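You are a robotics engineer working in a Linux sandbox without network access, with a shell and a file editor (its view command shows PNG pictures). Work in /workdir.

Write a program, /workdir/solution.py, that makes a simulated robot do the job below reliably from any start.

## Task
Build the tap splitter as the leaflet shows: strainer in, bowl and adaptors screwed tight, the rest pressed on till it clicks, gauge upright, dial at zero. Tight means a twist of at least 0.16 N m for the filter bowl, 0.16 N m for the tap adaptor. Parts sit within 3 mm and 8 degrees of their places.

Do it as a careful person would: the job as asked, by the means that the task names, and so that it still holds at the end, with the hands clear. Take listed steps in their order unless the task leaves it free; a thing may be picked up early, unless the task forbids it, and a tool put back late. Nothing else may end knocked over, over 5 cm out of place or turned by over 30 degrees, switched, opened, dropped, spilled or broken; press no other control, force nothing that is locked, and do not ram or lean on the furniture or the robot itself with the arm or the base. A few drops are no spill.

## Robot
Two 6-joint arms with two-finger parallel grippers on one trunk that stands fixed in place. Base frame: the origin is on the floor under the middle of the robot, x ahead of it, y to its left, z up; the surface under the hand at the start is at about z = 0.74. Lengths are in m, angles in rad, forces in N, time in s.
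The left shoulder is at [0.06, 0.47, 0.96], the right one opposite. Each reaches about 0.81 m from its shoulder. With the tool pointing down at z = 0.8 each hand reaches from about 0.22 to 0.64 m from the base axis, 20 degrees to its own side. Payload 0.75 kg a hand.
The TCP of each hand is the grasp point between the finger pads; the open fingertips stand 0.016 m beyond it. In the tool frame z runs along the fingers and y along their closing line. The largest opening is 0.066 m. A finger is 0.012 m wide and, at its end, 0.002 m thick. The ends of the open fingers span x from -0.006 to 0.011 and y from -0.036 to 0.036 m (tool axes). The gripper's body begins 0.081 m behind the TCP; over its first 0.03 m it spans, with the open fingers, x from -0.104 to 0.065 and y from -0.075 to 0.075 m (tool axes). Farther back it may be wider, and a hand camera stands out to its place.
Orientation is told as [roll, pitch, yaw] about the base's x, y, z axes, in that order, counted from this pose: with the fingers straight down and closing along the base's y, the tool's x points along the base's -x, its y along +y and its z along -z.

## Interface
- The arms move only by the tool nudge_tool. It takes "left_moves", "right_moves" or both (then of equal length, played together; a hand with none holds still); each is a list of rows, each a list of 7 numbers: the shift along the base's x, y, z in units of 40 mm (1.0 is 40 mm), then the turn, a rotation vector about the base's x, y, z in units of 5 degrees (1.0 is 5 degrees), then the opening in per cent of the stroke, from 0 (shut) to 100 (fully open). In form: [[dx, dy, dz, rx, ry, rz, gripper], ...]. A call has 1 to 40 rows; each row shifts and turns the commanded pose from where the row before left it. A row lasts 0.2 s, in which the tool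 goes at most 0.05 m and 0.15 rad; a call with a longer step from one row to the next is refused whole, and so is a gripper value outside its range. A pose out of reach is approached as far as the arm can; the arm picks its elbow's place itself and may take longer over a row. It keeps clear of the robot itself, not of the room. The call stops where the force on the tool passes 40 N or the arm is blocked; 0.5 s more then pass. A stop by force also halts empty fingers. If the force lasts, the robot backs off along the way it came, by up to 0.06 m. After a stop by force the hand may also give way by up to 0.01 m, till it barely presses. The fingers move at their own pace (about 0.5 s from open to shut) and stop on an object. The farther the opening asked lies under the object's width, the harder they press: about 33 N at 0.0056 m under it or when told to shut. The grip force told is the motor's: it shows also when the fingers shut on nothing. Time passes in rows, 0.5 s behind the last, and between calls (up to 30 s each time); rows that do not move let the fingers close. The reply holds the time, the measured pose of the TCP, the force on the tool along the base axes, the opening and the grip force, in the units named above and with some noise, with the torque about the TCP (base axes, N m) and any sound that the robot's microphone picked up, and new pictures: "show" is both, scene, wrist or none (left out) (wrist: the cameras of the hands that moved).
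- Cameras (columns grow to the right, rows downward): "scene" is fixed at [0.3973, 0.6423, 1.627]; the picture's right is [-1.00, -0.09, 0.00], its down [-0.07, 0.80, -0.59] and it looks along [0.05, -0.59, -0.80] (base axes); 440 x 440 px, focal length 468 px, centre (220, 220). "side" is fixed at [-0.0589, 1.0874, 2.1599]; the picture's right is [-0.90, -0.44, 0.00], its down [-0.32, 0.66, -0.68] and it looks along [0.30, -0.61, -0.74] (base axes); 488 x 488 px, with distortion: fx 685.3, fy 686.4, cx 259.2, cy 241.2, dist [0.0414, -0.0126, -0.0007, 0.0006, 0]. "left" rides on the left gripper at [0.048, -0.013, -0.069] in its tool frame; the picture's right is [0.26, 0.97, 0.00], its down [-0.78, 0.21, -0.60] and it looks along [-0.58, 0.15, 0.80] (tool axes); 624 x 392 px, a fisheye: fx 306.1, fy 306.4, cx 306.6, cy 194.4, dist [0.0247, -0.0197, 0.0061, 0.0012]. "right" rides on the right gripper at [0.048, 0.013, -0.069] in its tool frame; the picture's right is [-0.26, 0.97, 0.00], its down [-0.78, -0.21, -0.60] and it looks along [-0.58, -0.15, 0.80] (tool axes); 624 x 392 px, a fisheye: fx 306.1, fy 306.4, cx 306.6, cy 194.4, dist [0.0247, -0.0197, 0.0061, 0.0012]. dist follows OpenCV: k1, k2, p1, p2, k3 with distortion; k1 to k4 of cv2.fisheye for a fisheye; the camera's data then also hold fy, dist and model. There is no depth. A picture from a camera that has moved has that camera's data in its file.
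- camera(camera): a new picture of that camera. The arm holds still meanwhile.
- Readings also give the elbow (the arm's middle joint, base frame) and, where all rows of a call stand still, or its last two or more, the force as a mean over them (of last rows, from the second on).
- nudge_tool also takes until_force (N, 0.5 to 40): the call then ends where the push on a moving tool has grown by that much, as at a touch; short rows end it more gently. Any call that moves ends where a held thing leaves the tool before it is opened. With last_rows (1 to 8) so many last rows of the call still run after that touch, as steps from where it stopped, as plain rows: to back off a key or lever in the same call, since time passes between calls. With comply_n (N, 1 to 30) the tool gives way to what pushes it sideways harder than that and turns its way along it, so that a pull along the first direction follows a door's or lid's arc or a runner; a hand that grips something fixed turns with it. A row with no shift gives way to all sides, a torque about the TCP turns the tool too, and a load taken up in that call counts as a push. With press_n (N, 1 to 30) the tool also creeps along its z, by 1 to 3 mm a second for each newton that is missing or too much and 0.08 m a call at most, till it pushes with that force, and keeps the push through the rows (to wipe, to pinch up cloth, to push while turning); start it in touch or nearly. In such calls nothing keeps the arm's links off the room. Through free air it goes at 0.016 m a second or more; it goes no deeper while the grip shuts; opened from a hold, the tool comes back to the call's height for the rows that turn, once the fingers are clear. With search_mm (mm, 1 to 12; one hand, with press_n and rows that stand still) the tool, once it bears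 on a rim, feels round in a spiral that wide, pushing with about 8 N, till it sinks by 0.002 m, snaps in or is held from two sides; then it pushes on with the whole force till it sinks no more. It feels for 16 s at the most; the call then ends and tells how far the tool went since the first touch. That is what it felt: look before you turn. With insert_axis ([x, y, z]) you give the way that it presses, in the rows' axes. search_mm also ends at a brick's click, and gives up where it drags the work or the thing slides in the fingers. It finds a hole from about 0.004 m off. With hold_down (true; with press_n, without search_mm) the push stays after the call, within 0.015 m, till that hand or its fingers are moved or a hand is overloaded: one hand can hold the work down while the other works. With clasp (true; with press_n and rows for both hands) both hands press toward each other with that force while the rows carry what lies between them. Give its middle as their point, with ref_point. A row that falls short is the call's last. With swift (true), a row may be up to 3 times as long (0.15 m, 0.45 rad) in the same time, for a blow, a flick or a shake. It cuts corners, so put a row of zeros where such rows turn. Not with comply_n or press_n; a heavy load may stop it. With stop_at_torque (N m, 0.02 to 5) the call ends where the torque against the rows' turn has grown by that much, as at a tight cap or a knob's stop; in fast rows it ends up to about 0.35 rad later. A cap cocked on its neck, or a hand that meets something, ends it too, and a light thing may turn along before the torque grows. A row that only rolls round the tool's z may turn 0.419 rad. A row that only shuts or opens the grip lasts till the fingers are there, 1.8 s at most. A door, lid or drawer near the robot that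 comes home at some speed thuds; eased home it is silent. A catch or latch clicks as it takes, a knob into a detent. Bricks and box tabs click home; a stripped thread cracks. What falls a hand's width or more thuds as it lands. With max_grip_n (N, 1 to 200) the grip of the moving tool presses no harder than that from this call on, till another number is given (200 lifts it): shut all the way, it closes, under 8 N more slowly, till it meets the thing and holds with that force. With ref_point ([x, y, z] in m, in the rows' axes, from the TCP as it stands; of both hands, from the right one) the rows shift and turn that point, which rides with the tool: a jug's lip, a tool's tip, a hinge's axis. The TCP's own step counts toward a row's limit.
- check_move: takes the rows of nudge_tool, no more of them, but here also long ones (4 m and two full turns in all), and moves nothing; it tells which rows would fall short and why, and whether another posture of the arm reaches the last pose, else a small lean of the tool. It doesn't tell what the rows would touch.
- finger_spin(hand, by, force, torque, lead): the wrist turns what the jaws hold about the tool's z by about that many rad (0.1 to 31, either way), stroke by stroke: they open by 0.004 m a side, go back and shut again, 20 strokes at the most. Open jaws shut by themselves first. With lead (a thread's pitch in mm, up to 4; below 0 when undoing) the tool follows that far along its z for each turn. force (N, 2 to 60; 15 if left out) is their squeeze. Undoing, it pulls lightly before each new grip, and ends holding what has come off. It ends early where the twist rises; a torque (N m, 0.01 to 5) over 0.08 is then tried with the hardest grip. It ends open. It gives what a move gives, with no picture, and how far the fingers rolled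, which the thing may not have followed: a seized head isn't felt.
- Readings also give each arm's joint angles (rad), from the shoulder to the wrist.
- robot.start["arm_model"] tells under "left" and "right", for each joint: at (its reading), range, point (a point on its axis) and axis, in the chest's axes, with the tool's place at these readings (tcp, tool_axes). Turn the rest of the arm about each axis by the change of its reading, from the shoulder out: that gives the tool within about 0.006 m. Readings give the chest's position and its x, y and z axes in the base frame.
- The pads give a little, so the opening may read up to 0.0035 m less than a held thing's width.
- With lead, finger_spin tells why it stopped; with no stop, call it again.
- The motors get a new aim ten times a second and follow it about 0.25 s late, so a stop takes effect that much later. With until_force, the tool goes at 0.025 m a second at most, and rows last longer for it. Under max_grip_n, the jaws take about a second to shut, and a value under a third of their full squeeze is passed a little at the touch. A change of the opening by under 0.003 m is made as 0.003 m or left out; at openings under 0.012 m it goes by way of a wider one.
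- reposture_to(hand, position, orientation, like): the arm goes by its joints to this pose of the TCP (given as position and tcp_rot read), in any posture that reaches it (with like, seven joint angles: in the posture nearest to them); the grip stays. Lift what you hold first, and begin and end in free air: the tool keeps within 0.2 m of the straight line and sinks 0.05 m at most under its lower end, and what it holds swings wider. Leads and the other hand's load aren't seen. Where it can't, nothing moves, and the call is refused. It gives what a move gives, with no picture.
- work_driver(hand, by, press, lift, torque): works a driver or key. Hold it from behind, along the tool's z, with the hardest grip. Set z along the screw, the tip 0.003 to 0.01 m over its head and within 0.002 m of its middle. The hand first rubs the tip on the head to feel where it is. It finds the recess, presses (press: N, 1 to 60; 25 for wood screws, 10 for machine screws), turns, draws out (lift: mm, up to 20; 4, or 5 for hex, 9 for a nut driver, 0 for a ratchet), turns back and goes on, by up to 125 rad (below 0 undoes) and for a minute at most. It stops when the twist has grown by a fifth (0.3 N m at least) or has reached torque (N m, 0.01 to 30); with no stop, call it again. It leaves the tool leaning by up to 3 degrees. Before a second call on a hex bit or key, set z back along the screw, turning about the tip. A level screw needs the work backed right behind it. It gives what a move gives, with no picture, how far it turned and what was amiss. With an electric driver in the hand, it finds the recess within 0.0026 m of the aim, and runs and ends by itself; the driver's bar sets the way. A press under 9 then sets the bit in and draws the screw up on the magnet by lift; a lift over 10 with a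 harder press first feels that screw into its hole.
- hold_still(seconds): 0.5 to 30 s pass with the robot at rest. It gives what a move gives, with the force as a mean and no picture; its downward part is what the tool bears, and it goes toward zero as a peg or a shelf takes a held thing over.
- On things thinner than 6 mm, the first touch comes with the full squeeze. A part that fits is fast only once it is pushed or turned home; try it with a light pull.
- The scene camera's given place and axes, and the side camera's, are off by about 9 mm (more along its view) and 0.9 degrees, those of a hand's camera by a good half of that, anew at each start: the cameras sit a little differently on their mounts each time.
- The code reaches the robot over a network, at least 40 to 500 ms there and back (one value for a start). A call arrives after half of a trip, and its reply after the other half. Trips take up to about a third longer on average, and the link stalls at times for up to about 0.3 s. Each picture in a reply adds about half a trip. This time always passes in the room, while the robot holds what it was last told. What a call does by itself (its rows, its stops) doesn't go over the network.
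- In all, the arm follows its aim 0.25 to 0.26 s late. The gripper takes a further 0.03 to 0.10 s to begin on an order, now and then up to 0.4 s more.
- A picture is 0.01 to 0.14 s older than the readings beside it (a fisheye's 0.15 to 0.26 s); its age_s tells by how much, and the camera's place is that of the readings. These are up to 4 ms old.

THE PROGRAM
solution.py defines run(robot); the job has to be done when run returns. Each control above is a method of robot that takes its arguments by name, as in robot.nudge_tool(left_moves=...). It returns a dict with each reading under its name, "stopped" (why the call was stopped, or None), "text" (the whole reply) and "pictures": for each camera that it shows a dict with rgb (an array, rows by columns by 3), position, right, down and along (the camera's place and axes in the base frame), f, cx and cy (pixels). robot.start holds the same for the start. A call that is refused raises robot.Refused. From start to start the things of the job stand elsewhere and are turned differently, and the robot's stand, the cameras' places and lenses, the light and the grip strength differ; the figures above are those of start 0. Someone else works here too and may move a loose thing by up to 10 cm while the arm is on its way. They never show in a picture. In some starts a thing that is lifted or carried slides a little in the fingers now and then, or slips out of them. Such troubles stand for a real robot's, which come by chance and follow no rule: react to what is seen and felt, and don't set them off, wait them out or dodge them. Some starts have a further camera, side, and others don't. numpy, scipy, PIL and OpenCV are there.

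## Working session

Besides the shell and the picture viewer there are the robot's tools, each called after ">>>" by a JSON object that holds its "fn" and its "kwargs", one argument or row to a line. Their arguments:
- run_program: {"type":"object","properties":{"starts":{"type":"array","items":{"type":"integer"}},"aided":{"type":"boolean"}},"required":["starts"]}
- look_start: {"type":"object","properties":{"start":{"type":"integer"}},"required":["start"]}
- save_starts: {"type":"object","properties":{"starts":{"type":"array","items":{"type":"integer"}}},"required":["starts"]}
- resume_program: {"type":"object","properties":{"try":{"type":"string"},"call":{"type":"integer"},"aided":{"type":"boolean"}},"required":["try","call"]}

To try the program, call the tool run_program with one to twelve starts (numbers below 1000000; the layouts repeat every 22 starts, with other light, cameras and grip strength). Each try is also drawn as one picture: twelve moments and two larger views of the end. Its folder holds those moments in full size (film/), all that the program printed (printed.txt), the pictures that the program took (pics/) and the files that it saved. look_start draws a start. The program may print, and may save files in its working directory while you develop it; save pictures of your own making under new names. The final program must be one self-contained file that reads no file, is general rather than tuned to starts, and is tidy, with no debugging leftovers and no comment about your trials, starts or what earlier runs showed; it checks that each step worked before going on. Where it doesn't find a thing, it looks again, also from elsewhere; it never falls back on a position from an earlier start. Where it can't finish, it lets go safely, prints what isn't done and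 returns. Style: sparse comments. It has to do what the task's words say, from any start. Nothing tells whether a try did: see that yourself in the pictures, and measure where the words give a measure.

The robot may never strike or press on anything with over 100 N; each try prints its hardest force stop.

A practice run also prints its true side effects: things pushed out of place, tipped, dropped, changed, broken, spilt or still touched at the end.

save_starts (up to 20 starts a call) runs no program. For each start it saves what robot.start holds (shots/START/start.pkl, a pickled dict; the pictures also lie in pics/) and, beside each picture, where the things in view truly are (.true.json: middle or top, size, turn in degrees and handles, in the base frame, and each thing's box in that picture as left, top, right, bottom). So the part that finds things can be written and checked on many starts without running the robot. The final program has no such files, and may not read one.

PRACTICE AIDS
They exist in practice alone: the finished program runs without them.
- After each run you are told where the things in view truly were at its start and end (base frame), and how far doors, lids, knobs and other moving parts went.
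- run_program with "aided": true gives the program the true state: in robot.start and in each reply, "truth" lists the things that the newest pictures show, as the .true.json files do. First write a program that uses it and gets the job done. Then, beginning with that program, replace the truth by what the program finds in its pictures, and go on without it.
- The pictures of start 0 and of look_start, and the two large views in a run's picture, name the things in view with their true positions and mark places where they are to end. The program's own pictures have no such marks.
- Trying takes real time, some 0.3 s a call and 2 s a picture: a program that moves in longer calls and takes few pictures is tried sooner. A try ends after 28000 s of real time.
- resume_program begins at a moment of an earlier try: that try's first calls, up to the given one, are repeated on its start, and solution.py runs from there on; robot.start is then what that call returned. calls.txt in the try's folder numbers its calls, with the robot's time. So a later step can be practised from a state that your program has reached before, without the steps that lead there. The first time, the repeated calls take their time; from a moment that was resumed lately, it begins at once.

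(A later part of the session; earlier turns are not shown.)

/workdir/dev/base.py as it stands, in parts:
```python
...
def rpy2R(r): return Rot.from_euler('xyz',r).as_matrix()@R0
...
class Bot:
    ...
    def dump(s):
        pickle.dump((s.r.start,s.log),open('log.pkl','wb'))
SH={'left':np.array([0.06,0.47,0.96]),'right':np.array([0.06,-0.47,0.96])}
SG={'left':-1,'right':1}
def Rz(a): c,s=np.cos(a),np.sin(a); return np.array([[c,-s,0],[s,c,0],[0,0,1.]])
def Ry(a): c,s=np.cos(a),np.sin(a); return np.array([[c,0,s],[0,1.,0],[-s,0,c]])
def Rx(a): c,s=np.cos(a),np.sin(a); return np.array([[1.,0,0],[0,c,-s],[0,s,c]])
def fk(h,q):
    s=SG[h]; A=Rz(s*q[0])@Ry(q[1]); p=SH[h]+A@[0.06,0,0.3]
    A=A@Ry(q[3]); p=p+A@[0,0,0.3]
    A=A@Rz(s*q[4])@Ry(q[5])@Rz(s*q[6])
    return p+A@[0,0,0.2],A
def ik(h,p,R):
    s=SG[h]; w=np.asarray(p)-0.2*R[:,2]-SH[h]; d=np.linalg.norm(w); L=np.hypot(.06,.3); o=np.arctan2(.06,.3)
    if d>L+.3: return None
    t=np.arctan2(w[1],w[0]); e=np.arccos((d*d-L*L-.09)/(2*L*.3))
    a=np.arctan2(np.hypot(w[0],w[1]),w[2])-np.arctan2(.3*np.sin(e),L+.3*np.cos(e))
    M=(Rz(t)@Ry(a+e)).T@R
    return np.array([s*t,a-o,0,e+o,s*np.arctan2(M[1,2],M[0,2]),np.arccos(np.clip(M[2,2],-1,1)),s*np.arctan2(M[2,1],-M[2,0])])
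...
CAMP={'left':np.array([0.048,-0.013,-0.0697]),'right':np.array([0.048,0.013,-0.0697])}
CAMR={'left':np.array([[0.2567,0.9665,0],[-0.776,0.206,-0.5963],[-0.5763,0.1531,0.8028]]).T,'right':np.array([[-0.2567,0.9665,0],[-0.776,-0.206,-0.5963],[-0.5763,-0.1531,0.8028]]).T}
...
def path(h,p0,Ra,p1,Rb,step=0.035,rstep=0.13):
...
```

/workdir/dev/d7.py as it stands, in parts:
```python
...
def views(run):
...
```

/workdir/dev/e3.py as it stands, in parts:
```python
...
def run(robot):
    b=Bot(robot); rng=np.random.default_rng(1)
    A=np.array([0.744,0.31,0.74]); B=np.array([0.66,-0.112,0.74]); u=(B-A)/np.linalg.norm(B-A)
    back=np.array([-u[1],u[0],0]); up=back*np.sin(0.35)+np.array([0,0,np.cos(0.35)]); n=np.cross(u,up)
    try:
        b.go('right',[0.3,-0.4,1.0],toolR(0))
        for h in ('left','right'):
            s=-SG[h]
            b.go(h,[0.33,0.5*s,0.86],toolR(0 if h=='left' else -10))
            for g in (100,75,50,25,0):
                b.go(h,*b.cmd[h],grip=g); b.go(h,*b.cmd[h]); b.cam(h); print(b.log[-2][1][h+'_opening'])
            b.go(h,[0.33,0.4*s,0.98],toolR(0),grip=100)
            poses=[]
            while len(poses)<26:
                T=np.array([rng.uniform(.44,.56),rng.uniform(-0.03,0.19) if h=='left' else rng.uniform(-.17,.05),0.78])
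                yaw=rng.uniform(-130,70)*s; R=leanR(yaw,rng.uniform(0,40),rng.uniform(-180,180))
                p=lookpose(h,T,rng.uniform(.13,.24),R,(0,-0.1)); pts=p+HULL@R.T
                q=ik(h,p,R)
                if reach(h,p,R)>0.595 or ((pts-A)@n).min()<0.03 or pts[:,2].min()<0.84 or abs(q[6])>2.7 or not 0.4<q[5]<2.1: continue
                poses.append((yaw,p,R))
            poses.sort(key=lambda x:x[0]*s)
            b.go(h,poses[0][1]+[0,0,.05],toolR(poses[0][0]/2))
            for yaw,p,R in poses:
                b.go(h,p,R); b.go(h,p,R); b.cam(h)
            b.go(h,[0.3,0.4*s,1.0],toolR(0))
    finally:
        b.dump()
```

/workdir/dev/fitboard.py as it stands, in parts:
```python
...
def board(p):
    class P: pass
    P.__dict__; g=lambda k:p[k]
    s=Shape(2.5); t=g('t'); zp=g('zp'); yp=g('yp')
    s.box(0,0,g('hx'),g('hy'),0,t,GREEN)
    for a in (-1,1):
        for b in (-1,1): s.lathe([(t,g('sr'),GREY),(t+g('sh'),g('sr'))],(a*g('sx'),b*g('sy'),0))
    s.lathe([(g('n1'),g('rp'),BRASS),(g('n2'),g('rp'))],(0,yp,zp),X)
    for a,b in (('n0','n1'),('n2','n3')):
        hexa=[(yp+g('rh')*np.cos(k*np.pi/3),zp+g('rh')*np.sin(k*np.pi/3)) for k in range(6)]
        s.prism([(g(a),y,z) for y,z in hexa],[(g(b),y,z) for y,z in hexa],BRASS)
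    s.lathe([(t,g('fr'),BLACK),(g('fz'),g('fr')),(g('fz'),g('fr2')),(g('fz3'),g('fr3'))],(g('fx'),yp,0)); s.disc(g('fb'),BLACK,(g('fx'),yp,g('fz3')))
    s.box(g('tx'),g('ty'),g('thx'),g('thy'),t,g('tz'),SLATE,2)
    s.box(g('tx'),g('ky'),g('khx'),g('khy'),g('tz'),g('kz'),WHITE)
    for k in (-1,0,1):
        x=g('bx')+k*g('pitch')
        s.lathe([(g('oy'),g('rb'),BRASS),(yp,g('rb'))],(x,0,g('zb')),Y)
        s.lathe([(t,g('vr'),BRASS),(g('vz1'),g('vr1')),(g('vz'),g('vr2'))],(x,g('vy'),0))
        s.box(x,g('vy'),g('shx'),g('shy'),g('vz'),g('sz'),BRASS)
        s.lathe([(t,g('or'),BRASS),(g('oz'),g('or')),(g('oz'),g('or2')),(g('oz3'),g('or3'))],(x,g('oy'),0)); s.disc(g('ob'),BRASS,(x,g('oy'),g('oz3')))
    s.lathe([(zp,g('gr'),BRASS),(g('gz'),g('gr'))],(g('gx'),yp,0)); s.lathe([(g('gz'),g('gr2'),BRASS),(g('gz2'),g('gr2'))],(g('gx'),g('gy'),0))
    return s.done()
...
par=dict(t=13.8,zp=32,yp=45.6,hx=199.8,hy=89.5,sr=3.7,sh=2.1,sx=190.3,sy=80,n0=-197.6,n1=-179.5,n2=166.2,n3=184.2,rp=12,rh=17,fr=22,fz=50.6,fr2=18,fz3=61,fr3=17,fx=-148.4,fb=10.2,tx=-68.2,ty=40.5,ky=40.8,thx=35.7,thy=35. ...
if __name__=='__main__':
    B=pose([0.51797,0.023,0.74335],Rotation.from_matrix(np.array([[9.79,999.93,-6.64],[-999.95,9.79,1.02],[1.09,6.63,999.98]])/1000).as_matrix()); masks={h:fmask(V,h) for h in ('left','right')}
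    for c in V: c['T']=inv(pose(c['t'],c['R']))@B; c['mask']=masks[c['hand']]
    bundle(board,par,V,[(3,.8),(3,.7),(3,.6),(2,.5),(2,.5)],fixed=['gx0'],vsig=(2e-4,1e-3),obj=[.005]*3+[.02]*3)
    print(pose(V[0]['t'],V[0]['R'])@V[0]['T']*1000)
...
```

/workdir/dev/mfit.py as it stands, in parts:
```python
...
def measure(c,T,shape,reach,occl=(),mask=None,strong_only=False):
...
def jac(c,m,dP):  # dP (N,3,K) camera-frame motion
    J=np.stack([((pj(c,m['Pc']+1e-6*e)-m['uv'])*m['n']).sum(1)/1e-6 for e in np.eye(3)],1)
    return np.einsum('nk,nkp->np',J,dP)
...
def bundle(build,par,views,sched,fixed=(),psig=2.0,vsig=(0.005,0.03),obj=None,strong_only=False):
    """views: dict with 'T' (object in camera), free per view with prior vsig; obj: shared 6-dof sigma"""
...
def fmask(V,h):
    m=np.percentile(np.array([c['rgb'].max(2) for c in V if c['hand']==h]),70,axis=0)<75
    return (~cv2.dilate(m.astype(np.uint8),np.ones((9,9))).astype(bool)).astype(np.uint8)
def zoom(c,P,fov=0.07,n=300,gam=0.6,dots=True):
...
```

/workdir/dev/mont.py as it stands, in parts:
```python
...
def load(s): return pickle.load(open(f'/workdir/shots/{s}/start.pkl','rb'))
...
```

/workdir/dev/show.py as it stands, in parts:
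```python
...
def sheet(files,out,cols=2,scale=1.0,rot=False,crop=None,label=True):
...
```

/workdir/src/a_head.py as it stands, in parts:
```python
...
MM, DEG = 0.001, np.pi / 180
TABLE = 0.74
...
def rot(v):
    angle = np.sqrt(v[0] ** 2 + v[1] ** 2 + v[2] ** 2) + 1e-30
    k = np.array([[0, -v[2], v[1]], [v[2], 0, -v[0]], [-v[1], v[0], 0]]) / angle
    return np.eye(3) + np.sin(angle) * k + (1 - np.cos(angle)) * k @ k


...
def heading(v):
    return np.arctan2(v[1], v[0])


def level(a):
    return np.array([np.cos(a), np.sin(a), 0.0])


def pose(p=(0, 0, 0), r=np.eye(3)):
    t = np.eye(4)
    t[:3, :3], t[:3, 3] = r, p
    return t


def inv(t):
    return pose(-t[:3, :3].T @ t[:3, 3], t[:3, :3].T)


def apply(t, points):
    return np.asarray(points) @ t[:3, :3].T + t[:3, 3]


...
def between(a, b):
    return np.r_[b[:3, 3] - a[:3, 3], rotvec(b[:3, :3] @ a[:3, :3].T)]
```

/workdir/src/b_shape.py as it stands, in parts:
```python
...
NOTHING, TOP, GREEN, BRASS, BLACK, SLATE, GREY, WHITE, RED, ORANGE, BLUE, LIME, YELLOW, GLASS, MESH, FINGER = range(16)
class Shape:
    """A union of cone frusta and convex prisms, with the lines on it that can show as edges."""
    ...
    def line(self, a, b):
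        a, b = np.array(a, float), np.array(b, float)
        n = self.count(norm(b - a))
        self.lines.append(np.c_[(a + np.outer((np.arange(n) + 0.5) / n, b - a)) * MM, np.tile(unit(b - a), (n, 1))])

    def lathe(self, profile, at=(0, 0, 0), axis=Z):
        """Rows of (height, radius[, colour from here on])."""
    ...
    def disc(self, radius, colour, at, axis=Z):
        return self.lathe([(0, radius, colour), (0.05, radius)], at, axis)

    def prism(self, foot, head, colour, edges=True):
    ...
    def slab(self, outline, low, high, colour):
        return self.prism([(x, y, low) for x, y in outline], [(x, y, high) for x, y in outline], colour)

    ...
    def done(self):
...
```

View /workdir/view/v.png

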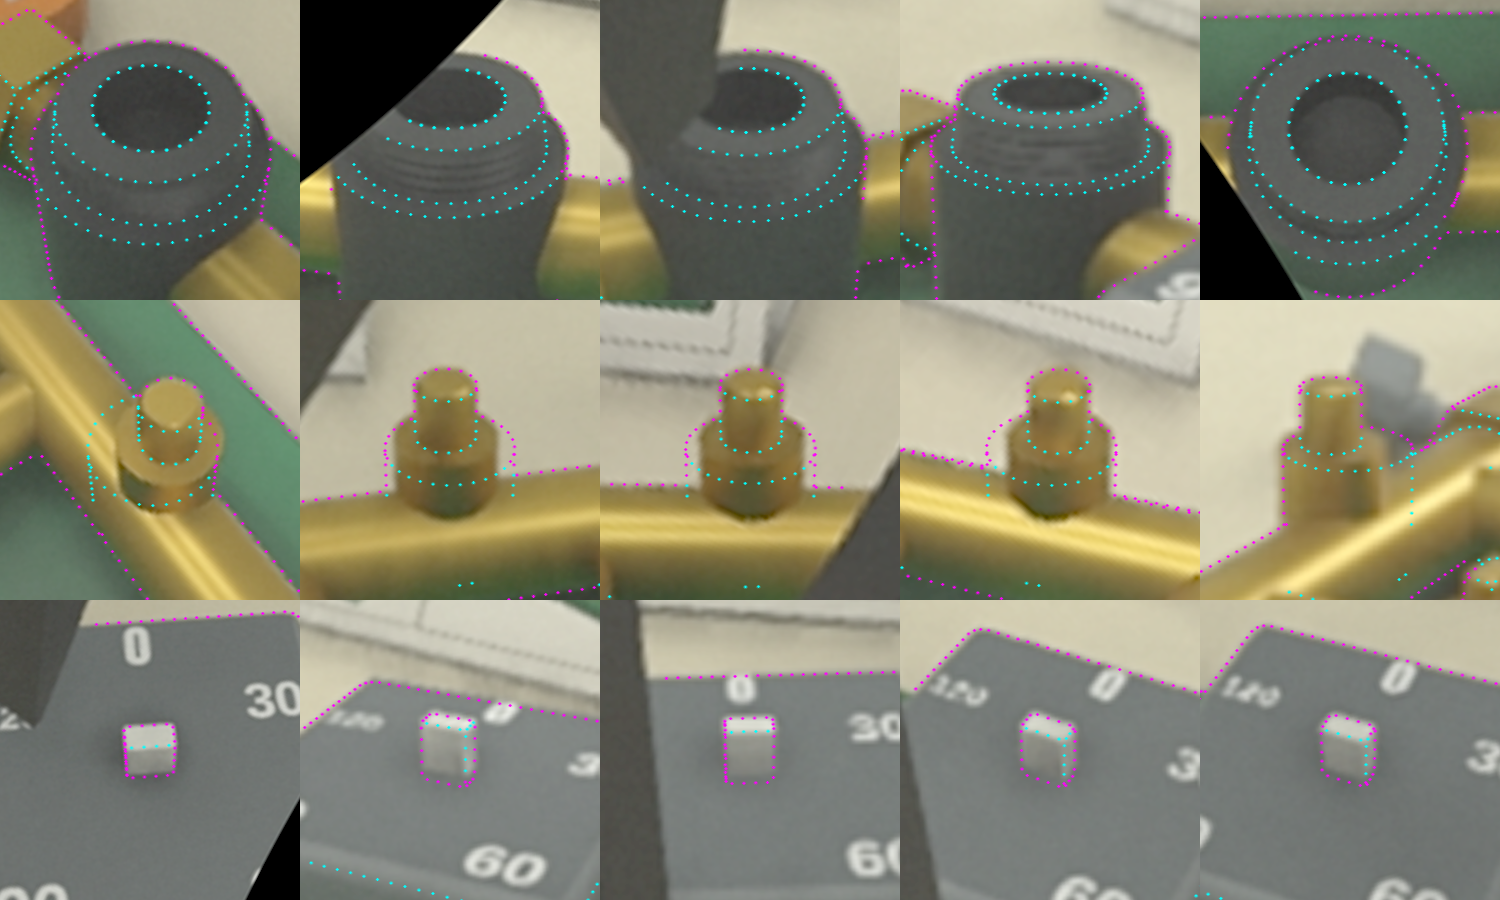

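```bash
cd /workdir/dev; python3 - <<'E'
s=open('fitboard.py').read()
s=s.replace("(g('gz'),g('gr'))],(g('gx'),yp,0))","(g('gz'),g('gr'))],(g('gx'),g('gy'),0))")
s=s.replace("\nif __name__","\npar.update(gr=10,gy=49.3,or2=13,or3=12.3)\nif __name__")
s=s.replace("c['T']=inv(pose(c['t'],c['R']))@B;","c['T']=inv(pose(c['t'],c['R']))@B; c['T'][:3,3]/=1.0017;").replace("fixed=['gx0']","fixed=['or2']").replace("vsig=(2e-4,1e-3)","vsig=(3e-4,1.5e-3)")
open('fitboard.py','w').write(s)
E
python3 fitboard.py
cat > kin2.py <<'E'
from mfit import *
from scipy.optimize import least_squares
V,fing,_=pickle.load(open('/workdir/dev/sfm2.pkl','rb')); par,Ts=pickle.load(open('board.pkl','rb'))
def camera(h,r,y):
    P=np.array(r[h+'_position']); Q=base.rpy2R(r[h+'_tcp_rot']); q=base.ik(h,P,Q); q=np.array(r[h+'_joint angles']) if q is None else q
    A=pose(*base.fk(h,q)); q2=q.copy(); q2[[0,1,3,4,5,6]]+=y[:6]; tool=pose(*base.fk(h,q2))@inv(A)@pose(P,Q)
    return tool,tool@pose(base.CAMP[h]+y[6:9],Rotation.from_matrix(base.CAMR[h]).as_matrix()@rot(y[9:12]))
def res(x,free):
    B=pose([x[0],x[1],TABLE+(x[3] if free else 0)],rot(np.r_[x[4:6]*free,0])@rot(Z*x[2])); out=[]
    for c,T in zip(V,Ts):
        h=c['hand']; y=x[7+(0 if h=='left' else 12):][:12]; T=T.copy(); T[:3,3]*=1+x[6]*free
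        out.append(between(camera(h,c['r'],y)[1],B@inv(T))*[1e3,1e3,1e3,229,229,229])
    return np.r_[np.ravel(out),x[3:]/0.05*0.3]
if __name__=='__main__':
  for free in (1,0):
    x=np.zeros(31); x[:3]=.518,.023,-1.56
    s=least_squares(res,x,args=(free,),loss='soft_l1'); x=s.x; o=s.fun[:-28].reshape(-1,6)
    print('rms',np.sqrt((o**2).mean(0))/[1,1,1,4,4,4],'board',x[:2]*1e3,x[2]/DEG,x[3]*1e3,x[4:6]/DEG,x[6]*100)
    sd=np.sqrt(np.diag(np.linalg.inv(s.jac.T@s.jac)))*0.3
    for k in (7,19): y=x[k:k+12]; print('  off',y[:6]/DEG,'cam',y[6:9]*1e3,y[9:]/DEG,'\n    sd',sd[k:k+6]/DEG,sd[k+6:k+9]*1e3)
  pickle.dump(x,open('cal1.pkl','wb'))
E
python3 kin2.py
```

```text
rms 0.337 w 0.52 80530
t=13.77, zp=31.91, yp=45.48, hx=199.45, hy=89.38, sr=3.71, sh=2.14, sx=190.01, sy=79.83, n0=-197.28, n1=-179.16, n2=165.91, n3=183.93, rp=12.00, rh=17.03, fr=21.89, fz=50.82, fr2=18.01, fz3=60.87, fr3=16.68, fx=-148.19, fb=10.19, tx=-68.08, ty=40.36, ky=40.55, thx=35.62, thy=35.46, tz=52.22, khx=4.37, khy=2.18, kz=63.73, bx=79.91, pitch=70.00, oy=-59.71, rb=9.31, zb=32.10, vr=12.67, vz1=40.79, vr1=13.13, vz=47.26, vr2=10.07, vy=-4.71, shx=4.26, shy=2.36, sz=56.79, oz=49.35, oz3=61.20, or3=12.06, ob=8.83, gr=9.87, gz=54.97, gr2=5.65, gz2=66.26, gx=114.96, gy=49.31, or=14.85
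[[   9.49  999.93   -6.39  518.08]
 [-999.95    9.5     1.78   23.32]
 [   1.84    6.38  999.98  743.7 ]
 [   0.      0.      0.   1000.  ]]
rms [0.24 0.23 0.25 0.05 0.06 0.05] board [517.36  22.94] -89.46787139832074 3.425474874207221 [-0.01 -0.28] 0.06463241803568973
  off [-0.5  -0.18 -0.21  0.14 -0.67 -1.21] cam [2.87 7.76 1.5 ] [-0.05 -0.71  0.94] 
    sd [0.03 0.05 0.06 0.03 0.05 2.04] [0.22 1.82 0.25]
  off [ 1.42  0.24 -0.85 -2.49 -2.38  0.53] cam [-0.75 -0.54  4.4 ] [-0.53 -0.07  0.61] 
    sd [0.02 0.06 0.07 0.04 0.05 2.03] [0.45 1.68 0.27]
rms [0.26 0.28 0.38 0.07 0.06 0.06] board [516.2   22.82] -89.49265585788002 -5.271585635307123e-19 [-0.  0.] 1.234508502670041e-19
  off [-0.5   0.09 -0.15  0.3  -0.8  -1.24] cam [2.76 7.91 1.92] [-0.02 -0.74  0.96] 
    sd [0.03 0.04 0.06 0.02 0.04 2.04] [0.2  1.81 0.19]
  off [ 1.39  0.46 -0.73 -2.3  -2.52  0.5 ] cam [-0.81 -0.59  5.04] [-0.5  -0.04  0.59] 
    sd [0.02 0.05 0.07 0.02 0.04 2.03] [0.45 1.67 0.21]
```

```bash
cd /workdir/dev; cat > fitparts.py <<'E'
from mfit import *
from show import sheet
import d7
from kin2 import camera
x=pickle.load(open('cal1.pkl','rb'))
st,V=d7.views('007'); TR={t['name']+str(t['centre'][0]):t for t in st['truth']}
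masks={h:fmask([c for c in V if c['target']],h) for h in ('left','right')}
def prof(rows,extra=None):
    par={}
    for i,r in enumerate(rows):
        if i and rows[i-1][0]!=r[0]: par[f'z{i}']=r[0]
        if not i or rows[i-1][1]!=r[1]: par[f'r{i}']=r[1]
    def b(p):
        s=Shape(1.0); out=[]; z=0
        for i,r in enumerate(rows):
            z=p.get(f'z{i}',z); rr=p[f'r{i}'] if f'r{i}' in p else rr; out.append((z,rr)+tuple(r[2:]))
        s.lathe(out)
        if extra: extra[0](s,p,z)
        return s.done()
    if extra: par.update(extra[1])
    return b,par
def mouth(col,r): return (lambda s,p,z:s.disc(p['m'],col,(0,0,0),-Z),{'m':r})
def wings(s,p,z):
    for k in (-1,1):
        o=[(6,p['a']),(p['L'],p['b']),(p['L'],p['c']),(p['xd'],p['d']),(6,p['e'])]
        s.prism([(k*x,-p['w'],z) for x,z in o],[(k*x,p['w'],z) for x,z in o],RED)
def gface(s,p,z):
    s.disc(p['f'],WHITE,(0,0,z)); d=level(p['na']*DEG*5); n=np.cross(Z,d)
    s.slab([(d*1+n*1.1)[:2],(d*p['nl'])[:2],(d*1-n*1.1)[:2]],z,z+0.2,RED)
P={'mesh strainer':prof([(0,10,RED),(5,10),(5,9.2,MESH),(44,9.2),(44,10,RED),(50,10)],(lambda s,p,z:s.disc(p['m'],BLACK,(0,0,z)),{'m':7})),
 'filter bowl':prof([(0,21.5,BLACK),(14,21.5),(14,18.5,GLASS),(54,18.5)],mouth(BLACK,18.5)),
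 'valve handle':prof([(0,9,RED),(14,9),(16,7.5)],(wings,dict(a=7,b=9,c=20,d=21,xd=19,e=15,L=22,w=2.75))),
 'timer dial':prof([(0,20.7,ORANGE),(17.5,20.7)],(lambda s,p,z:s.slab([(-p['w'],p['a']),(p['w'],p['a']),(0,p['b'])],z,z+0.1,WHITE),dict(w=6,a=-10,b=17))),
 'pressure gauge':prof([(0,9,BRASS),(14,9),(14,22,BLACK),(30,22)],(gface,dict(f=20.5,na=225/5,nl=15))),
 'tap adaptor':prof([(0,16.3,GREY),(17,16.3),(17,8.5),(22,8.5),(26,6.8),(30,8),(34,8,BLACK),(36.5,8,GREY),(40,7)],mouth(BLACK,13.3)),
 'spray nozzle':prof([(0,14,ORANGE),(8,15),(23,14.5),(25,12,BLACK),(31,12),(31,13,ORANGE),(50,11.5),(74,6)],mouth(BLACK,8)),
 'hose connector':prof([(0,14,LIME),(8,15),(23,14.5),(25,12,BLACK),(31,12),(31,13),(41,13),(45,10.5),(45,8.5,YELLOW),(72,8.5)],mouth(BLACK,8)),
 'sprinkler head':prof([(0,14,BLUE),(8,15),(23,14.5),(25,12),(33,12),(43,23),(49,23)])}
ims=[]; OUT={}
for k,t in TR.items():
    W=[c for c in V if c['target']==k]
    if not W: continue
    b,par=P[t['name']]; sh=b(par); H=t['size'][2]
    for c in W: c['cam']=camera(c['hand'],c['r'],x[7+(0 if c['hand']=='left' else 12):][:12])[1]; c['mask']=masks[c['hand']]
    def O(a): return pose(t['centre'],rot(Z*a)@rot(Y*t['tilt']*DEG))@pose([0,0,-H/2])
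    def sc(a):
        s=0
        for c in W:
            m=measure(c,inv(c['cam'])@O(a),sh,5,(),c['mask'],True)
            if m: s+=(m['w']*np.exp(-(m['pos']/6)**2)).max(1).mean()
        return s
    a=t['yaw']*DEG if t['tilt']<10 else max(np.arange(0,360,6)*DEG,key=sc)
    for c in W: c['T']=inv(c['cam'])@O(a)
    print(k,round(a/DEG))
    bundle(b,par,W,[(12,2),(8,1.5)],fixed=list(par),vsig=(5e-4,3e-3),obj=[.005]*3+[.05]*3,strong_only=True)
    bundle(b,par,W,[(5,1),(4,.8),(3,.7),(3,.6),(2,.5)],vsig=(3e-4,2e-3),obj=[.003]*3+[.05]*3,psig=0.7)
    Os=[c['cam']@c['T']@pose([0,0,H/2]) for c in W]; E=np.array([o[:3,3]-t['centre'] for o in Os])*1e3
    print('   err',E.mean(0),'sd',E.std(0),'tilt',np.arccos(Os[0][2,2])/DEG,'yaw',heading(Os[0][:3,0])/DEG,t['yaw'])
    OUT[k]=(par,[(c['name'],c['T']) for c in W])
    for c in (W[1],W[3]):
        T=c['T']; e=inv(T)[:3,3]; ims.append(zoom(c,[0,0,H*500],max(t['size'])*1.3,290))
pickle.dump(OUT,open('parts.pkl','wb'))
sheet(ims,'/workdir/view/v.png',6)
E
python3 fitparts.py && echo ok
```

```text
mesh strainer0.278 -138
rms 0.735 w 0.87 2249

rms 0.401 w 0.74 2425
r0=9.90, z1=5.66, r2=9.47, z3=43.76(±0.2), r4=9.75, z5=49.15(±0.2), m=6.83
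   err [ 5.69  1.33 -0.65] sd [0.53 0.35 0.15] tilt 0.0910356402035742 yaw -138.0039881403013 -138.0
filter bowl0.509 120
rms 1.12 w 0.79 2308

rms 0.435 w 0.65 2943
r0=21.18, z1=13.78, r2=19.63, z3=54.92, m=17.87(±0.2)
   err [4.79 3.45 0.92] sd [0.86 0.73 0.25] tilt 90.5099852473605 yaw -31.025298286411086 129.0
tap adaptor0.412 234
rms 1.336 w 0.49 2403

rms 0.531 w 0.27 2947
r0=15.57, z1=19.42, r2=8.30(±0.3), z3=21.77(±0.6), z4=25.90(±0.2), r4=6.43(±0.2), z5=30.61, r5=9.64, z6=34.66, z7=35.64, z8=39.68(±0.2), r8=6.26(±0.3), m=13.36
   err [2.24 0.01 1.21] sd [0.65 1.12 0.58] tilt 109.73349618830112 yaw 53.86813710480267 -61.0
valve handle0.469 -176
rms 0.889 w 0.82 1290

rms 0.417 w 0.55 1904
r0=8.26, z1=13.73(±0.6), z2=16.01(±0.2), r2=8.98, a=5.56(±0.5), b=3.95(±0.3), c=19.29(±0.3), d=23.35(±0.3), xd=19.14, e=18.67(±0.3), L=21.73, w=2.93
   err [ 4.04  2.83 -2.68] sd [0.27 0.23 0.18] tilt 0.6479194070310538 yaw -175.0483447370647 -176.0
timer dial0.586 -3
rms 0.844 w 0.85 1226

rms 0.366 w 0.69 1455
r0=20.06, z1=19.21(±0.2), w=6.35, a=-8.59, b=18.61(±0.3)
   err [ 4.93  2.36 -4.71] sd [0.87 0.39 0.43] tilt 1.5705889208642376 yaw -2.469955695892724 -3.0
pressure gauge0.583 -9
rms 0.456 w 0.88 3229

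rms 0.244 w 0.79 3498
r0=9.24(±0.4), z1=12.16(±0.4), r2=20.23, z3=32.06(±0.4), f=20.23, na=45.00(±0.4), nl=15.70(±0.6)
   err [ 4.47  3.66 -4.63] sd [0.78 0.84 0.3 ] tilt 0.05247970557591117 yaw -8.141806595536464 -9.0
hose connector0.544 198
rms 1.482 w 0.43 2478

rms 0.434 w 0.38 2828
r0=12.52, z1=8.10(±0.7), r1=13.60, z2=23.18(±0.6), r2=13.61, z3=26.01, r3=12.33, z4=27.66, r5=14.36, z6=42.89(±0.2), z7=47.87, r7=9.37, r8=7.19, z9=72.14(±0.2), m=7.87(±0.7)
   err [-8.14 -1.94  1.56] sd [0.18 0.32 0.09] tilt 87.02887747552346 yaw -161.90594884763428 16.0
sprinkler head0.6 -8
rms 0.675 w 0.88 978

rms 0.277 w 0.7 1264
r0=13.91, z1=8.04(±0.7), r1=14.44, z2=21.87(±0.5), r2=14.90, z3=24.69(±0.6), r3=13.08(±0.2), z4=33.81(±0.3), z5=41.99(±0.2), r5=23.12, z6=48.03(±0.2)
   err [11.78  3.99 -1.93] sd [0.48 0.59 0.51] tilt 0.12367978002778729 yaw -8.001834714386964 -8.0
spray nozzle0.388 114
rms 1.294 w 0.61 2348

rms 0.361 w 0.78 2762
r0=14.24, z1=9.61(±0.4), r1=15.13, z2=24.88, r2=13.04, z3=24.81, r3=12.74, z4=31.68, r5=12.80, z6=47.47(±0.3), r6=12.50, z7=73.83, r7=5.87, m=7.82
   err [ 9.73  2.31 -0.31] sd [0.29 0.47 0.28] tilt 95.14056284448515 yaw -64.1749356489565 97.0
ok
```

```bash
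cd /workdir/dev; python3 - <<'E'
s=open('fitparts.py').read()
s=s.replace("def O(a): return pose(t['centre'],","off=np.array([.005,.003,-.002] if t['centre'][1]>0 else [.010,.001,0])\n    def O(a): return pose(t['centre']+off,")
s=s.replace("    for c in W: c['T']=inv(c['cam'])@O(a)\n","    a={'filter bowl':149*DEG,'hose connector':18*DEG,'spray nozzle':116*DEG}.get(t['name'],a)\n    for c in W: c['T']=inv(c['cam'])@O(a)\n")
s=s.replace("vsig=(3e-4,2e-3),obj=[.003]*3+[.05]*3,psig=0.7)","vsig=(3e-4,2e-3),obj=[.003]*3+[.05]*3,psig=0.7,fixed=[q for q in par if q[0]=='z' and abs(par[q]-H*1000)<0.6 and t['tilt']<10]+(['c','d'] if 'c' in par else []))")
s=s.replace("[(5,1),(4,.8),(3,.7),(3,.6),(2,.5)]","[(3,.8),(3,.7),(3,.6),(2,.5)]")
open('fitparts.py','w').write(s)
E
python3 fitparts.py | grep -v '^$' | grep -v 'rms [01].[0-9]* w .*zz'
```

```text
mesh strainer0.278 -138
rms 0.71 w 0.87 2253
rms 0.402 w 0.74 2414
r0=9.70, z1=6.22, r2=9.46, z3=44.53, r4=9.75, m=6.84
   err [ 5.69  1.34 -1.5 ] sd [0.59 0.41 0.16] tilt 0.052036905157961874 yaw -138.0094704476057 -138.0
filter bowl0.509 149
rms 1.147 w 0.74 2299
rms 0.435 w 0.65 2946
r0=21.20, z1=13.80, r2=19.67, z3=55.02, m=17.89(±0.2)
   err [4.86 3.41 0.72] sd [0.78 0.69 0.14] tilt 90.49737071601815 yaw -75.19213462242841 129.0
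tap adaptor0.412 336
rms 0.609 w 0.86 2441
rms 0.345 w 0.7 2873
r0=16.44, z1=16.32, r2=7.86, z3=22.24(±0.5), z4=27.26, r4=6.40, z5=30.14(±0.4), r5=7.75, z6=33.31, z7=36.09, z8=40.26, r8=6.59, m=13.01
   err [11.69  3.3  -0.95] sd [0.33 0.5  0.27] tilt 111.68740983439172 yaw 155.9785824335236 -61.0
valve handle0.469 -176
rms 0.881 w 0.82 1291
rms 0.482 w 0.46 2095
r0=8.81, z1=14.40(±0.2), z2=17.29(±0.2), r2=7.38, a=7.77(±0.6), b=10.47(±0.4), xd=19.55(±0.2), e=17.49(±0.3), L=21.44, w=2.92
   err [ 3.98  2.91 -0.95] sd [0.36 0.33 0.15] tilt 0.39591927898095336 yaw -175.13645982471067 -176.0
timer dial0.586 -3
rms 0.828 w 0.86 1206
rms 0.425 w 0.67 1442
r0=20.17, w=6.35, a=-8.67, b=18.57(±0.3)
   err [ 4.86  2.58 -2.85] sd [0.72 0.26 0.6 ] tilt 1.995905419155508 yaw -2.4515440378341977 -3.0
pressure gauge0.583 -9
rms 0.456 w 0.88 3230
rms 0.249 w 0.8 3576
r0=10.99(±0.2), z1=15.13, r2=22.26, f=20.21, na=44.99(±0.4), nl=15.64(±0.6)
   err [ 4.52  3.71 -2.45] sd [0.75 0.82 0.32] tilt 0.14187742343051593 yaw -8.124456982591186 -9.0
hose connector0.544 18
rms 1.086 w 0.83 2642
rms 0.406 w 0.69 3488
r0=14.59, z1=8.44(±0.6), r1=14.71, z2=24.24, r2=13.17, z3=24.24, r3=13.18, z4=29.35, r5=13.65, z6=43.26, z7=47.08, r7=9.75, r8=8.33, z9=71.07, m=7.61
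   err [12.28  4.44  0.73] sd [0.35 0.3  0.15] tilt 92.90999124674588 yaw -163.19611425577486 16.0
sprinkler head0.6 -8
rms 0.556 w 0.89 963
rms 0.318 w 0.61 1542
r0=13.33, z1=7.55(±0.6), r1=14.50, z2=21.82(±0.2), r2=14.97, z3=25.92(±0.3), r3=12.34(±0.3), z4=34.09(±0.3), z5=42.90, r5=23.12
   err [11.86  3.97 -2.94] sd [0.49 0.63 0.51] tilt 0.09448330735771474 yaw -8.010781433912666 -8.0
spray nozzle0.388 116
rms 1.008 w 0.78 2339
rms 0.354 w 0.74 2933
r0=14.27, z1=7.71(±0.6), r1=14.84, z2=22.41, r2=14.73, z3=24.89, r3=12.77, z4=31.70, r5=12.80, z6=47.45(±0.3), r6=12.52, z7=73.89, r7=5.87, m=7.83
   err [ 9.76  2.27 -0.38] sd [0.31 0.51 0.32] tilt 95.1562142641904 yaw -71.4541353958013 97.0
```

View /workdir/view/v.png

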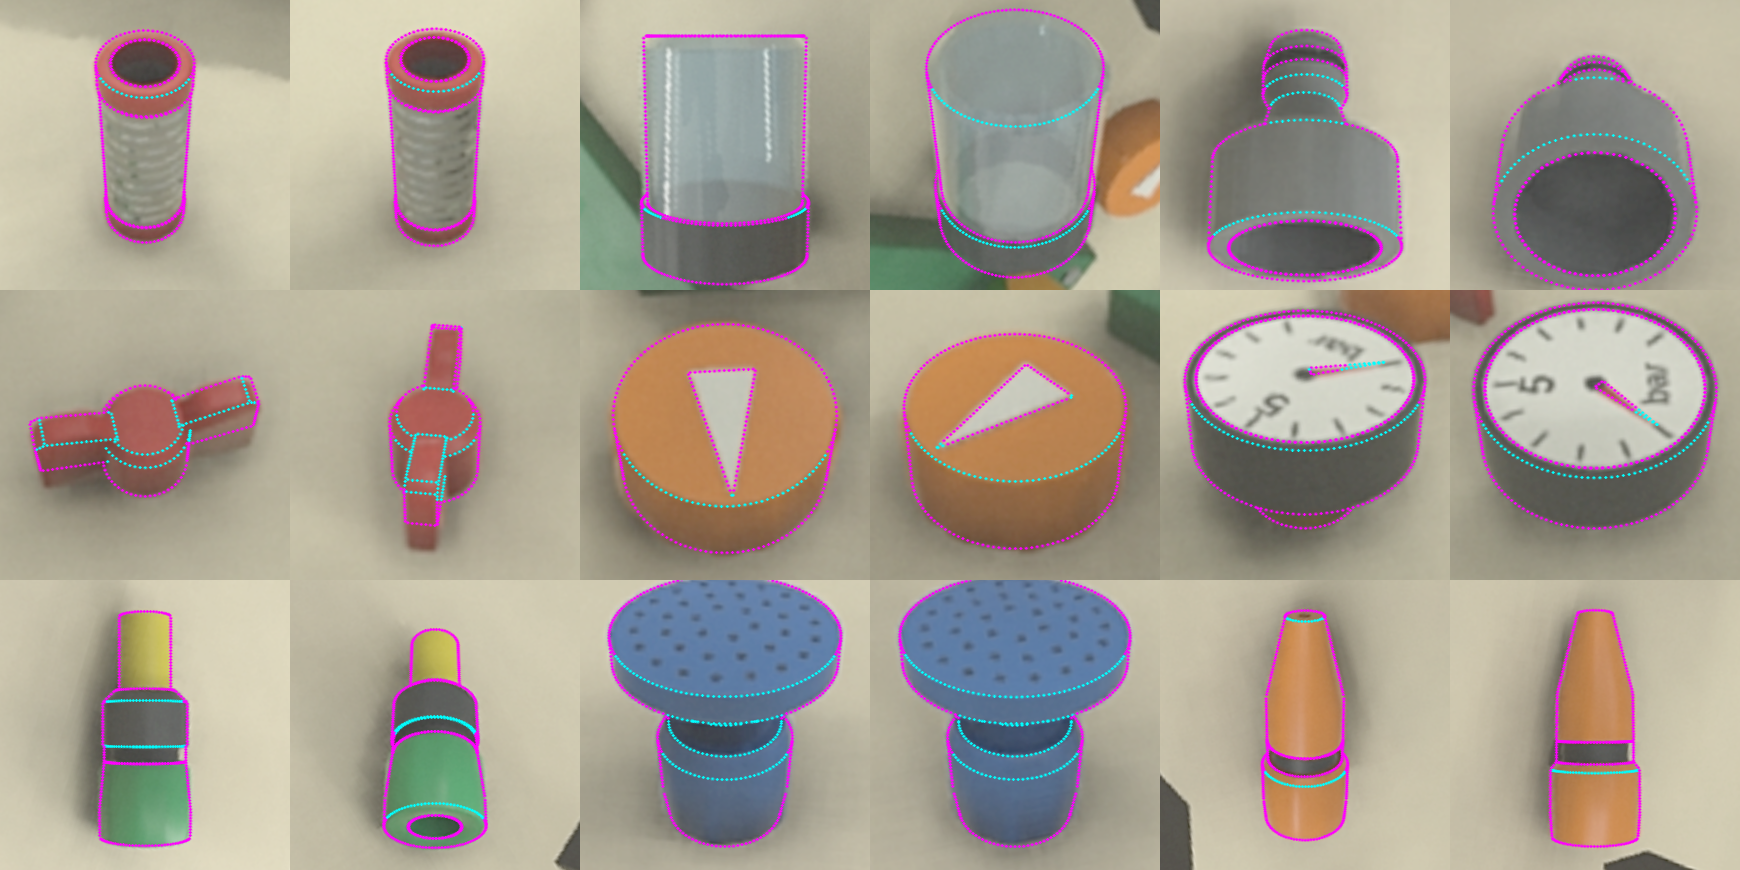

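```bash
cd /workdir/dev; cat > kin3.py <<'E'
from mfit import *
from scipy.optimize import least_squares
import d7
from base import Rz,Ry,Rx,SH,SG
V,fing,_=pickle.load(open('/workdir/dev/sfm2.pkl','rb')); par,Ts=pickle.load(open('board.pkl','rb'))
st,V7=d7.views('007'); TR={t['name']+str(t['centre'][0]):t for t in st['truth']}; PP=pickle.load(open('parts.pkl','rb')); N7={c['name']:c for c in V7}
def prep(c):
    h=c['hand']; r=c['r']; P=np.array(r[h+'_position']); Q=base.rpy2R(r[h+'_tcp_rot']); q=base.ik(h,P,Q); q=np.array(r[h+'_joint angles']) if q is None else q
    s=SG[h]; q=q[[0,1,3,4,5,6]]*[s,1,1,s,1,s]
    r3=.3*np.sin(q[1]+q[2]); r2=.06*np.cos(q[1])+.3*np.sin(q[1]); tz=Rz(-q[0])@Q[:,2]*.1
    g=np.array([0,.4*r2+.6*(r2+r3/2)+.85*(r2+r3)+.7*tz[0],.3*r3+.85*r3+.7*tz[0],0,.7*tz[0],0])*9.81
    return h,q,g
G={'off':6,'cam':6,'base':3,'tilt':2,'len':4,'comp':3,'scale':6,'lat':3,'twist':3,'sin':6,'cos':6}
def cam(d,y):
    h,q,g=d; q=q+y['off']+y['scale']*q+y['sin']*np.sin(q)+y['cos']*np.cos(q); q[[1,2,4]]+=y['comp']*g[[1,2,4]]/5
    L=y['len']*.2; la=y['lat']*.2; tw=y['twist']
    A=rot(np.r_[y['tilt'],0])@Rz(q[0])@Rx(tw[0]); p=SH[h]+y['base']*.2+A@[L[0],la[0],0]; A=A@Ry(q[1]); p=p+A@[.06,0,.3+L[1]]
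    A=A@Rx(tw[1])@Ry(q[2]); p=p+A@[L[3],la[1],.3+L[2]]; A=A@Rz(q[3])@Rx(tw[2])@Ry(q[4]); p=p+A@[0,la[2],0]; A=A@Rz(q[5])
    return pose(p+A@[0,0,.2],A)@pose(base.CAMP[h]+y['cam'][:3]*.2,CR[h]@rot(y['cam'][3:]))
CR={h:Rotation.from_matrix(base.CAMR[h]).as_matrix() for h in SG}
DB=[(prep(c),T) for c,T in zip(V,Ts)]
DP=[(prep(N7[n]),apply(T,[0,0,TR[k]['size'][2]/2]),np.array(TR[k]['centre']),k) for k,(p,l) in PP.items() for n,T in l]
def unpack(x,use):
    Y={}; i=4
    for h in ('left','right'):
        y={k:np.zeros(n) for k,n in G.items()}
        for k in use: y[k]=x[i:i+G[k]]; i+=G[k]
        Y[h]=y
    return Y
def res(x,use):
    Y=unpack(x,use); B=pose([x[0],x[1],TABLE+x[3]],rot(Z*x[2]))
    a=np.array([between(cam(d,Y[d[0]]),B@inv(T))*[1e3,1e3,1e3,229,229,229] for d,T in DB])
    b=np.array([(apply(cam(d,Y[d[0]]),p)-t)*1e3 for d,p,t,k in DP])
    res.o=(a,b); return np.r_[a.ravel(),b.ravel()*.5,x[3:]/0.03*0.3]
for extra in [[],['base'],['tilt'],['len'],['comp'],['scale'],['sin','cos'],['base','tilt'],['base','tilt','comp'],['base','tilt','comp','len','lat','twist','scale']]:
    use=['off','cam']+extra; x=np.zeros(4+2*sum(G[k] for k in use)); x[:3]=.518,.023,-1.56
    s=least_squares(res,x,args=(use,),max_nfev=6); x=s.x; res(x,use); a,b=res.o
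    print(extra,'board rms',np.sqrt((a**2).mean(0))/[1,1,1,4,4,4],'parts',np.sqrt((b**2).mean(0)),'B',x[:2]*1e3,round(x[2]/DEG,2),round(x[3]*1e3,1))
    for h,y in unpack(x,use).items(): print('    ',' '.join(f"{k}{y[k]*(200 if k in('base','len','lat') else 1/DEG)}" for k in ['off']+extra))
E
python3 kin3.py
```

```text
[] board rms [0.59 1.17 0.52 0.12 0.12 0.13] parts [2.32 2.48 1.31] B [510.96  18.2 ] -89.76 1.0
     off[-0.15 -0.17  0.17 -0.25 -0.77  1.29]
     off[ 1.45 -0.78  1.29 -2.39 -3.15  0.69]
['base'] board rms [0.25 0.22 0.36 0.08 0.08 0.06] parts [0.62 0.69 1.25] B [508.91  19.53] -90.04 1.1
     off[ 0.03 -0.01 -0.16 -0.28 -0.7   1.55] base[-3.21  0.37 -0.32]
     off[ 0.77  0.41 -0.9  -2.31 -2.31  0.45] base[-12.52   1.44  -1.07]
['tilt'] board rms [0.59 1.11 0.47 0.16 0.15 0.13] parts [2.22 1.87 1.29] B [510.75  18.34] -89.73 1.2
     off[-0.18 -0.78  0.16 -0.17 -0.69  1.26] tilt[0.3  0.49]
     off[ 1.55 -1.64  1.24 -2.73 -3.06  0.78] tilt[-0.31  0.91]
['len'] board rms [0.48 1.15 0.44 0.1  0.12 0.05] parts [2.   2.58 1.24] B [510.28  17.6 ] -89.81 0.6
     off[-0.22 -0.45  0.38 -0.22 -0.71  1.27] len[ 4.43 -1.85 -2.24  1.4 ]
     off[ 1.45  0.16 -0.47 -2.38 -2.39  0.71] len[-5.68 -1.12  0.8   2.71]
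['comp'] board rms [0.69 0.97 0.36 0.09 0.11 0.1 ] parts [2.23 2.37 1.31] B [512.11  18.68] -89.71 1.8
     off[-0.06 -0.31  1.16 -0.29 -0.57  1.33] comp[ 0.18 -1.99 -3.61]
     off[ 1.39 -1.47  3.24 -2.35 -2.92  0.61] comp[ 0.69 -3.88  1.23]
['scale'] board rms [0.57 0.92 0.41 0.16 0.13 0.14] parts [1.6  1.18 1.34] B [509.09  18.45] -89.83 1.1
     off[ 0.1  -0.59  0.76 -0.26 -0.58  1.29] scale[ 0.49 -0.04 -0.19 -0.25 -0.12  0.04]
     off[ 1.   -1.59  2.08 -2.35 -2.4   0.84] scale[ 0.98  0.36 -0.29 -0.66 -0.46  0.14]
['sin', 'cos'] board rms [0.51 0.98 0.39 0.16 0.13 0.13] parts [1.6  1.06 1.25] B [509.02  18.45] -89.84 1.0
     off[ 0.47 -1.63  0.65 -0.2  -0.31  1.27] sin[ 0.82  0.61 -0.19 -0.26 -0.46  0.02] cos[-0.27  0.85  0.18 -0.07 -0.07  0.04]
     off[ 0.51 -4.19  1.9  -2.55 -3.11  0.83] sin[ 1.35  1.5  -0.27 -0.71 -0.06  0.18] cos[0.43 2.4  0.33 0.21 0.51 0.05]
['base', 'tilt'] board rms [0.18 0.21 0.26 0.04 0.06 0.05] parts [0.62 0.59 1.23] B [509.24  19.65] -90.0 1.4
     off[ 0.06 -0.37 -0.1  -0.21 -0.66  1.54] base[-2.98 -0.07 -0.5 ] tilt[0.12 0.27]
     off[ 0.78 -0.15 -0.82 -2.56 -2.28  0.48] base[-11.96   2.13  -1.16] tilt[-0.11  0.54]
['base', 'tilt', 'comp'] board rms [0.19 0.21 0.27 0.04 0.06 0.05] parts [0.6  0.58 1.21] B [509.22  19.63] -90.01 1.4
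     off[ 0.05 -0.16 -0.24 -0.22 -0.69  1.54] base[-3.    0.03 -0.14] tilt[0.11 0.26] comp[-0.1   0.21 -0.93]
     off[ 0.77  0.09 -1.01 -2.56 -2.33  0.48] base[-12.18   2.08  -0.69] tilt[-0.09  0.52] comp[-0.12  0.29 -0.34]
['base', 'tilt', 'comp', 'len', 'lat', 'twist', 'scale'] board rms [0.19 0.21 0.25 0.05 0.06 0.04] parts [0.57 0.57 1.16] B [509.25  19.6 ] -90.01 1.3
     off[-0.14  0.05  0.92 -0.29 -0.61  1.56] base[-3.57  0.43  0.18] tilt[0.12 0.28] comp[ 0.04 -0.87 -0.34] len[0.03 1.1  0.27 1.42] lat[ 0.62  0.62 -0.14] twist[ 0.14 -0.1  -0.08] scale[-0.1  -0.58 -0.42  0.06 -0.07 -0.02]
     off[ 0.95  0.52 -0.14 -2.42 -2.28  0.52] base[-13.06   1.66   0.63] tilt[-0.04  0.46] comp[-0.49  0.29 -0.31] len[1.18 0.66 0.97 1.68] lat[-0.75 -0.75  0.22] twist[-0.2   0.03 -0.08] scale[-0.15 -0.04 -0.41 -0.04 -0.14  0.03]
```

```bash
cd /workdir/dev; cat >> kin3.py <<'E'
pickle.dump(0,open('/dev/null','wb'))
E
python3 - <<'E'
s=open('kin3.py').read()
i=s.index("for extra in")
s=s[:i]+'''
if __name__=='__main__':
    use=['off','cam','base','tilt']; x=np.zeros(4+2*sum(G[k] for k in use)); x[:3]=.518,.023,-1.56
    s=least_squares(res,x,args=(use,),max_nfev=8); x=s.x; res(x,use); a,b=res.o
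    for k in PP: m=np.array([d[3]==k for d in DP]); print(k,b[m].mean(0),b[m].std(0))
    print(unpack(x,use)); pickle.dump((x[:4],unpack(x,use)),open('cal2.pkl','wb'))
'''
open('kin3.py','w').write(s)
E
python3 kin3.py | grep -v off; python3 - <<'E'
import sys; sys.path.insert(0,'/workdir/dev')
from show import *
import pickle
V,fing,_=pickle.load(open('/workdir/dev/sfm2.pkl','rb'))
print([(c['name'],c['r'][c['hand']+'_opening']) for c in fing])
ims=[(255*(fing[i]['rgb']/255.)**0.5).astype(np.uint8)[:,:,::-1] for i in (0,2,4,5)]
out=[]
for im in ims:
    im=cv2.resize(im,None,fx=1.4,fy=1.4,interpolation=cv2.INTER_CUBIC)
    for u in range(0,624,50): cv2.line(im,(int(u*1.4),0),(int(u*1.4),8),(0,0,255)); cv2.putText(im,str(u),(int(u*1.4),20),0,.4,(0,0,255))
    for u in range(0,392,50): cv2.line(im,(0,int(u*1.4)),(8,int(u*1.4)),(0,0,255)); cv2.putText(im,str(u),(10,int(u*1.4)+4),0,.4,(0,0,255))
    out.append(im)
sheet(out,'/workdir/view/v.png',2)
E
```

```text
mesh strainer0.278 [ 0.01 -0.36 -0.27] [0.41 0.23 0.21]
filter bowl0.509 [-0.02  0.31  1.92] [0.95 0.79 0.3 ]
tap adaptor0.412 [-0.24  0.19 -0.27] [0.37 0.27 0.32]
valve handle0.469 [-0.36  0.17  0.15] [0.24 0.25 0.19]
timer dial0.586 [ 0.03 -0.93 -1.54] [0.62 0.12 0.55]
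pressure gauge0.583 [ 0.28  0.13 -1.07] [0.62 0.7  0.18]
hose connector0.544 [0.09 0.15 1.52] [0.3  0.42 0.24]
sprinkler head0.6 [ 1.05 -0.41 -2.2 ] [0.29 0.56 0.19]
spray nozzle0.388 [-0.36  0.3   0.38] [0.23 0.23 0.34]
[('006_left', 0.066), ('009_left', 0.0499), ('013_left', 0.033), ('016_left', 0.0169), ('019_left', 0.0), ('118_right', 0.066), ('122_right', 0.0499), ('125_right', 0.033), ('128_right', 0.0169), ('132_right', 0.0)]
```

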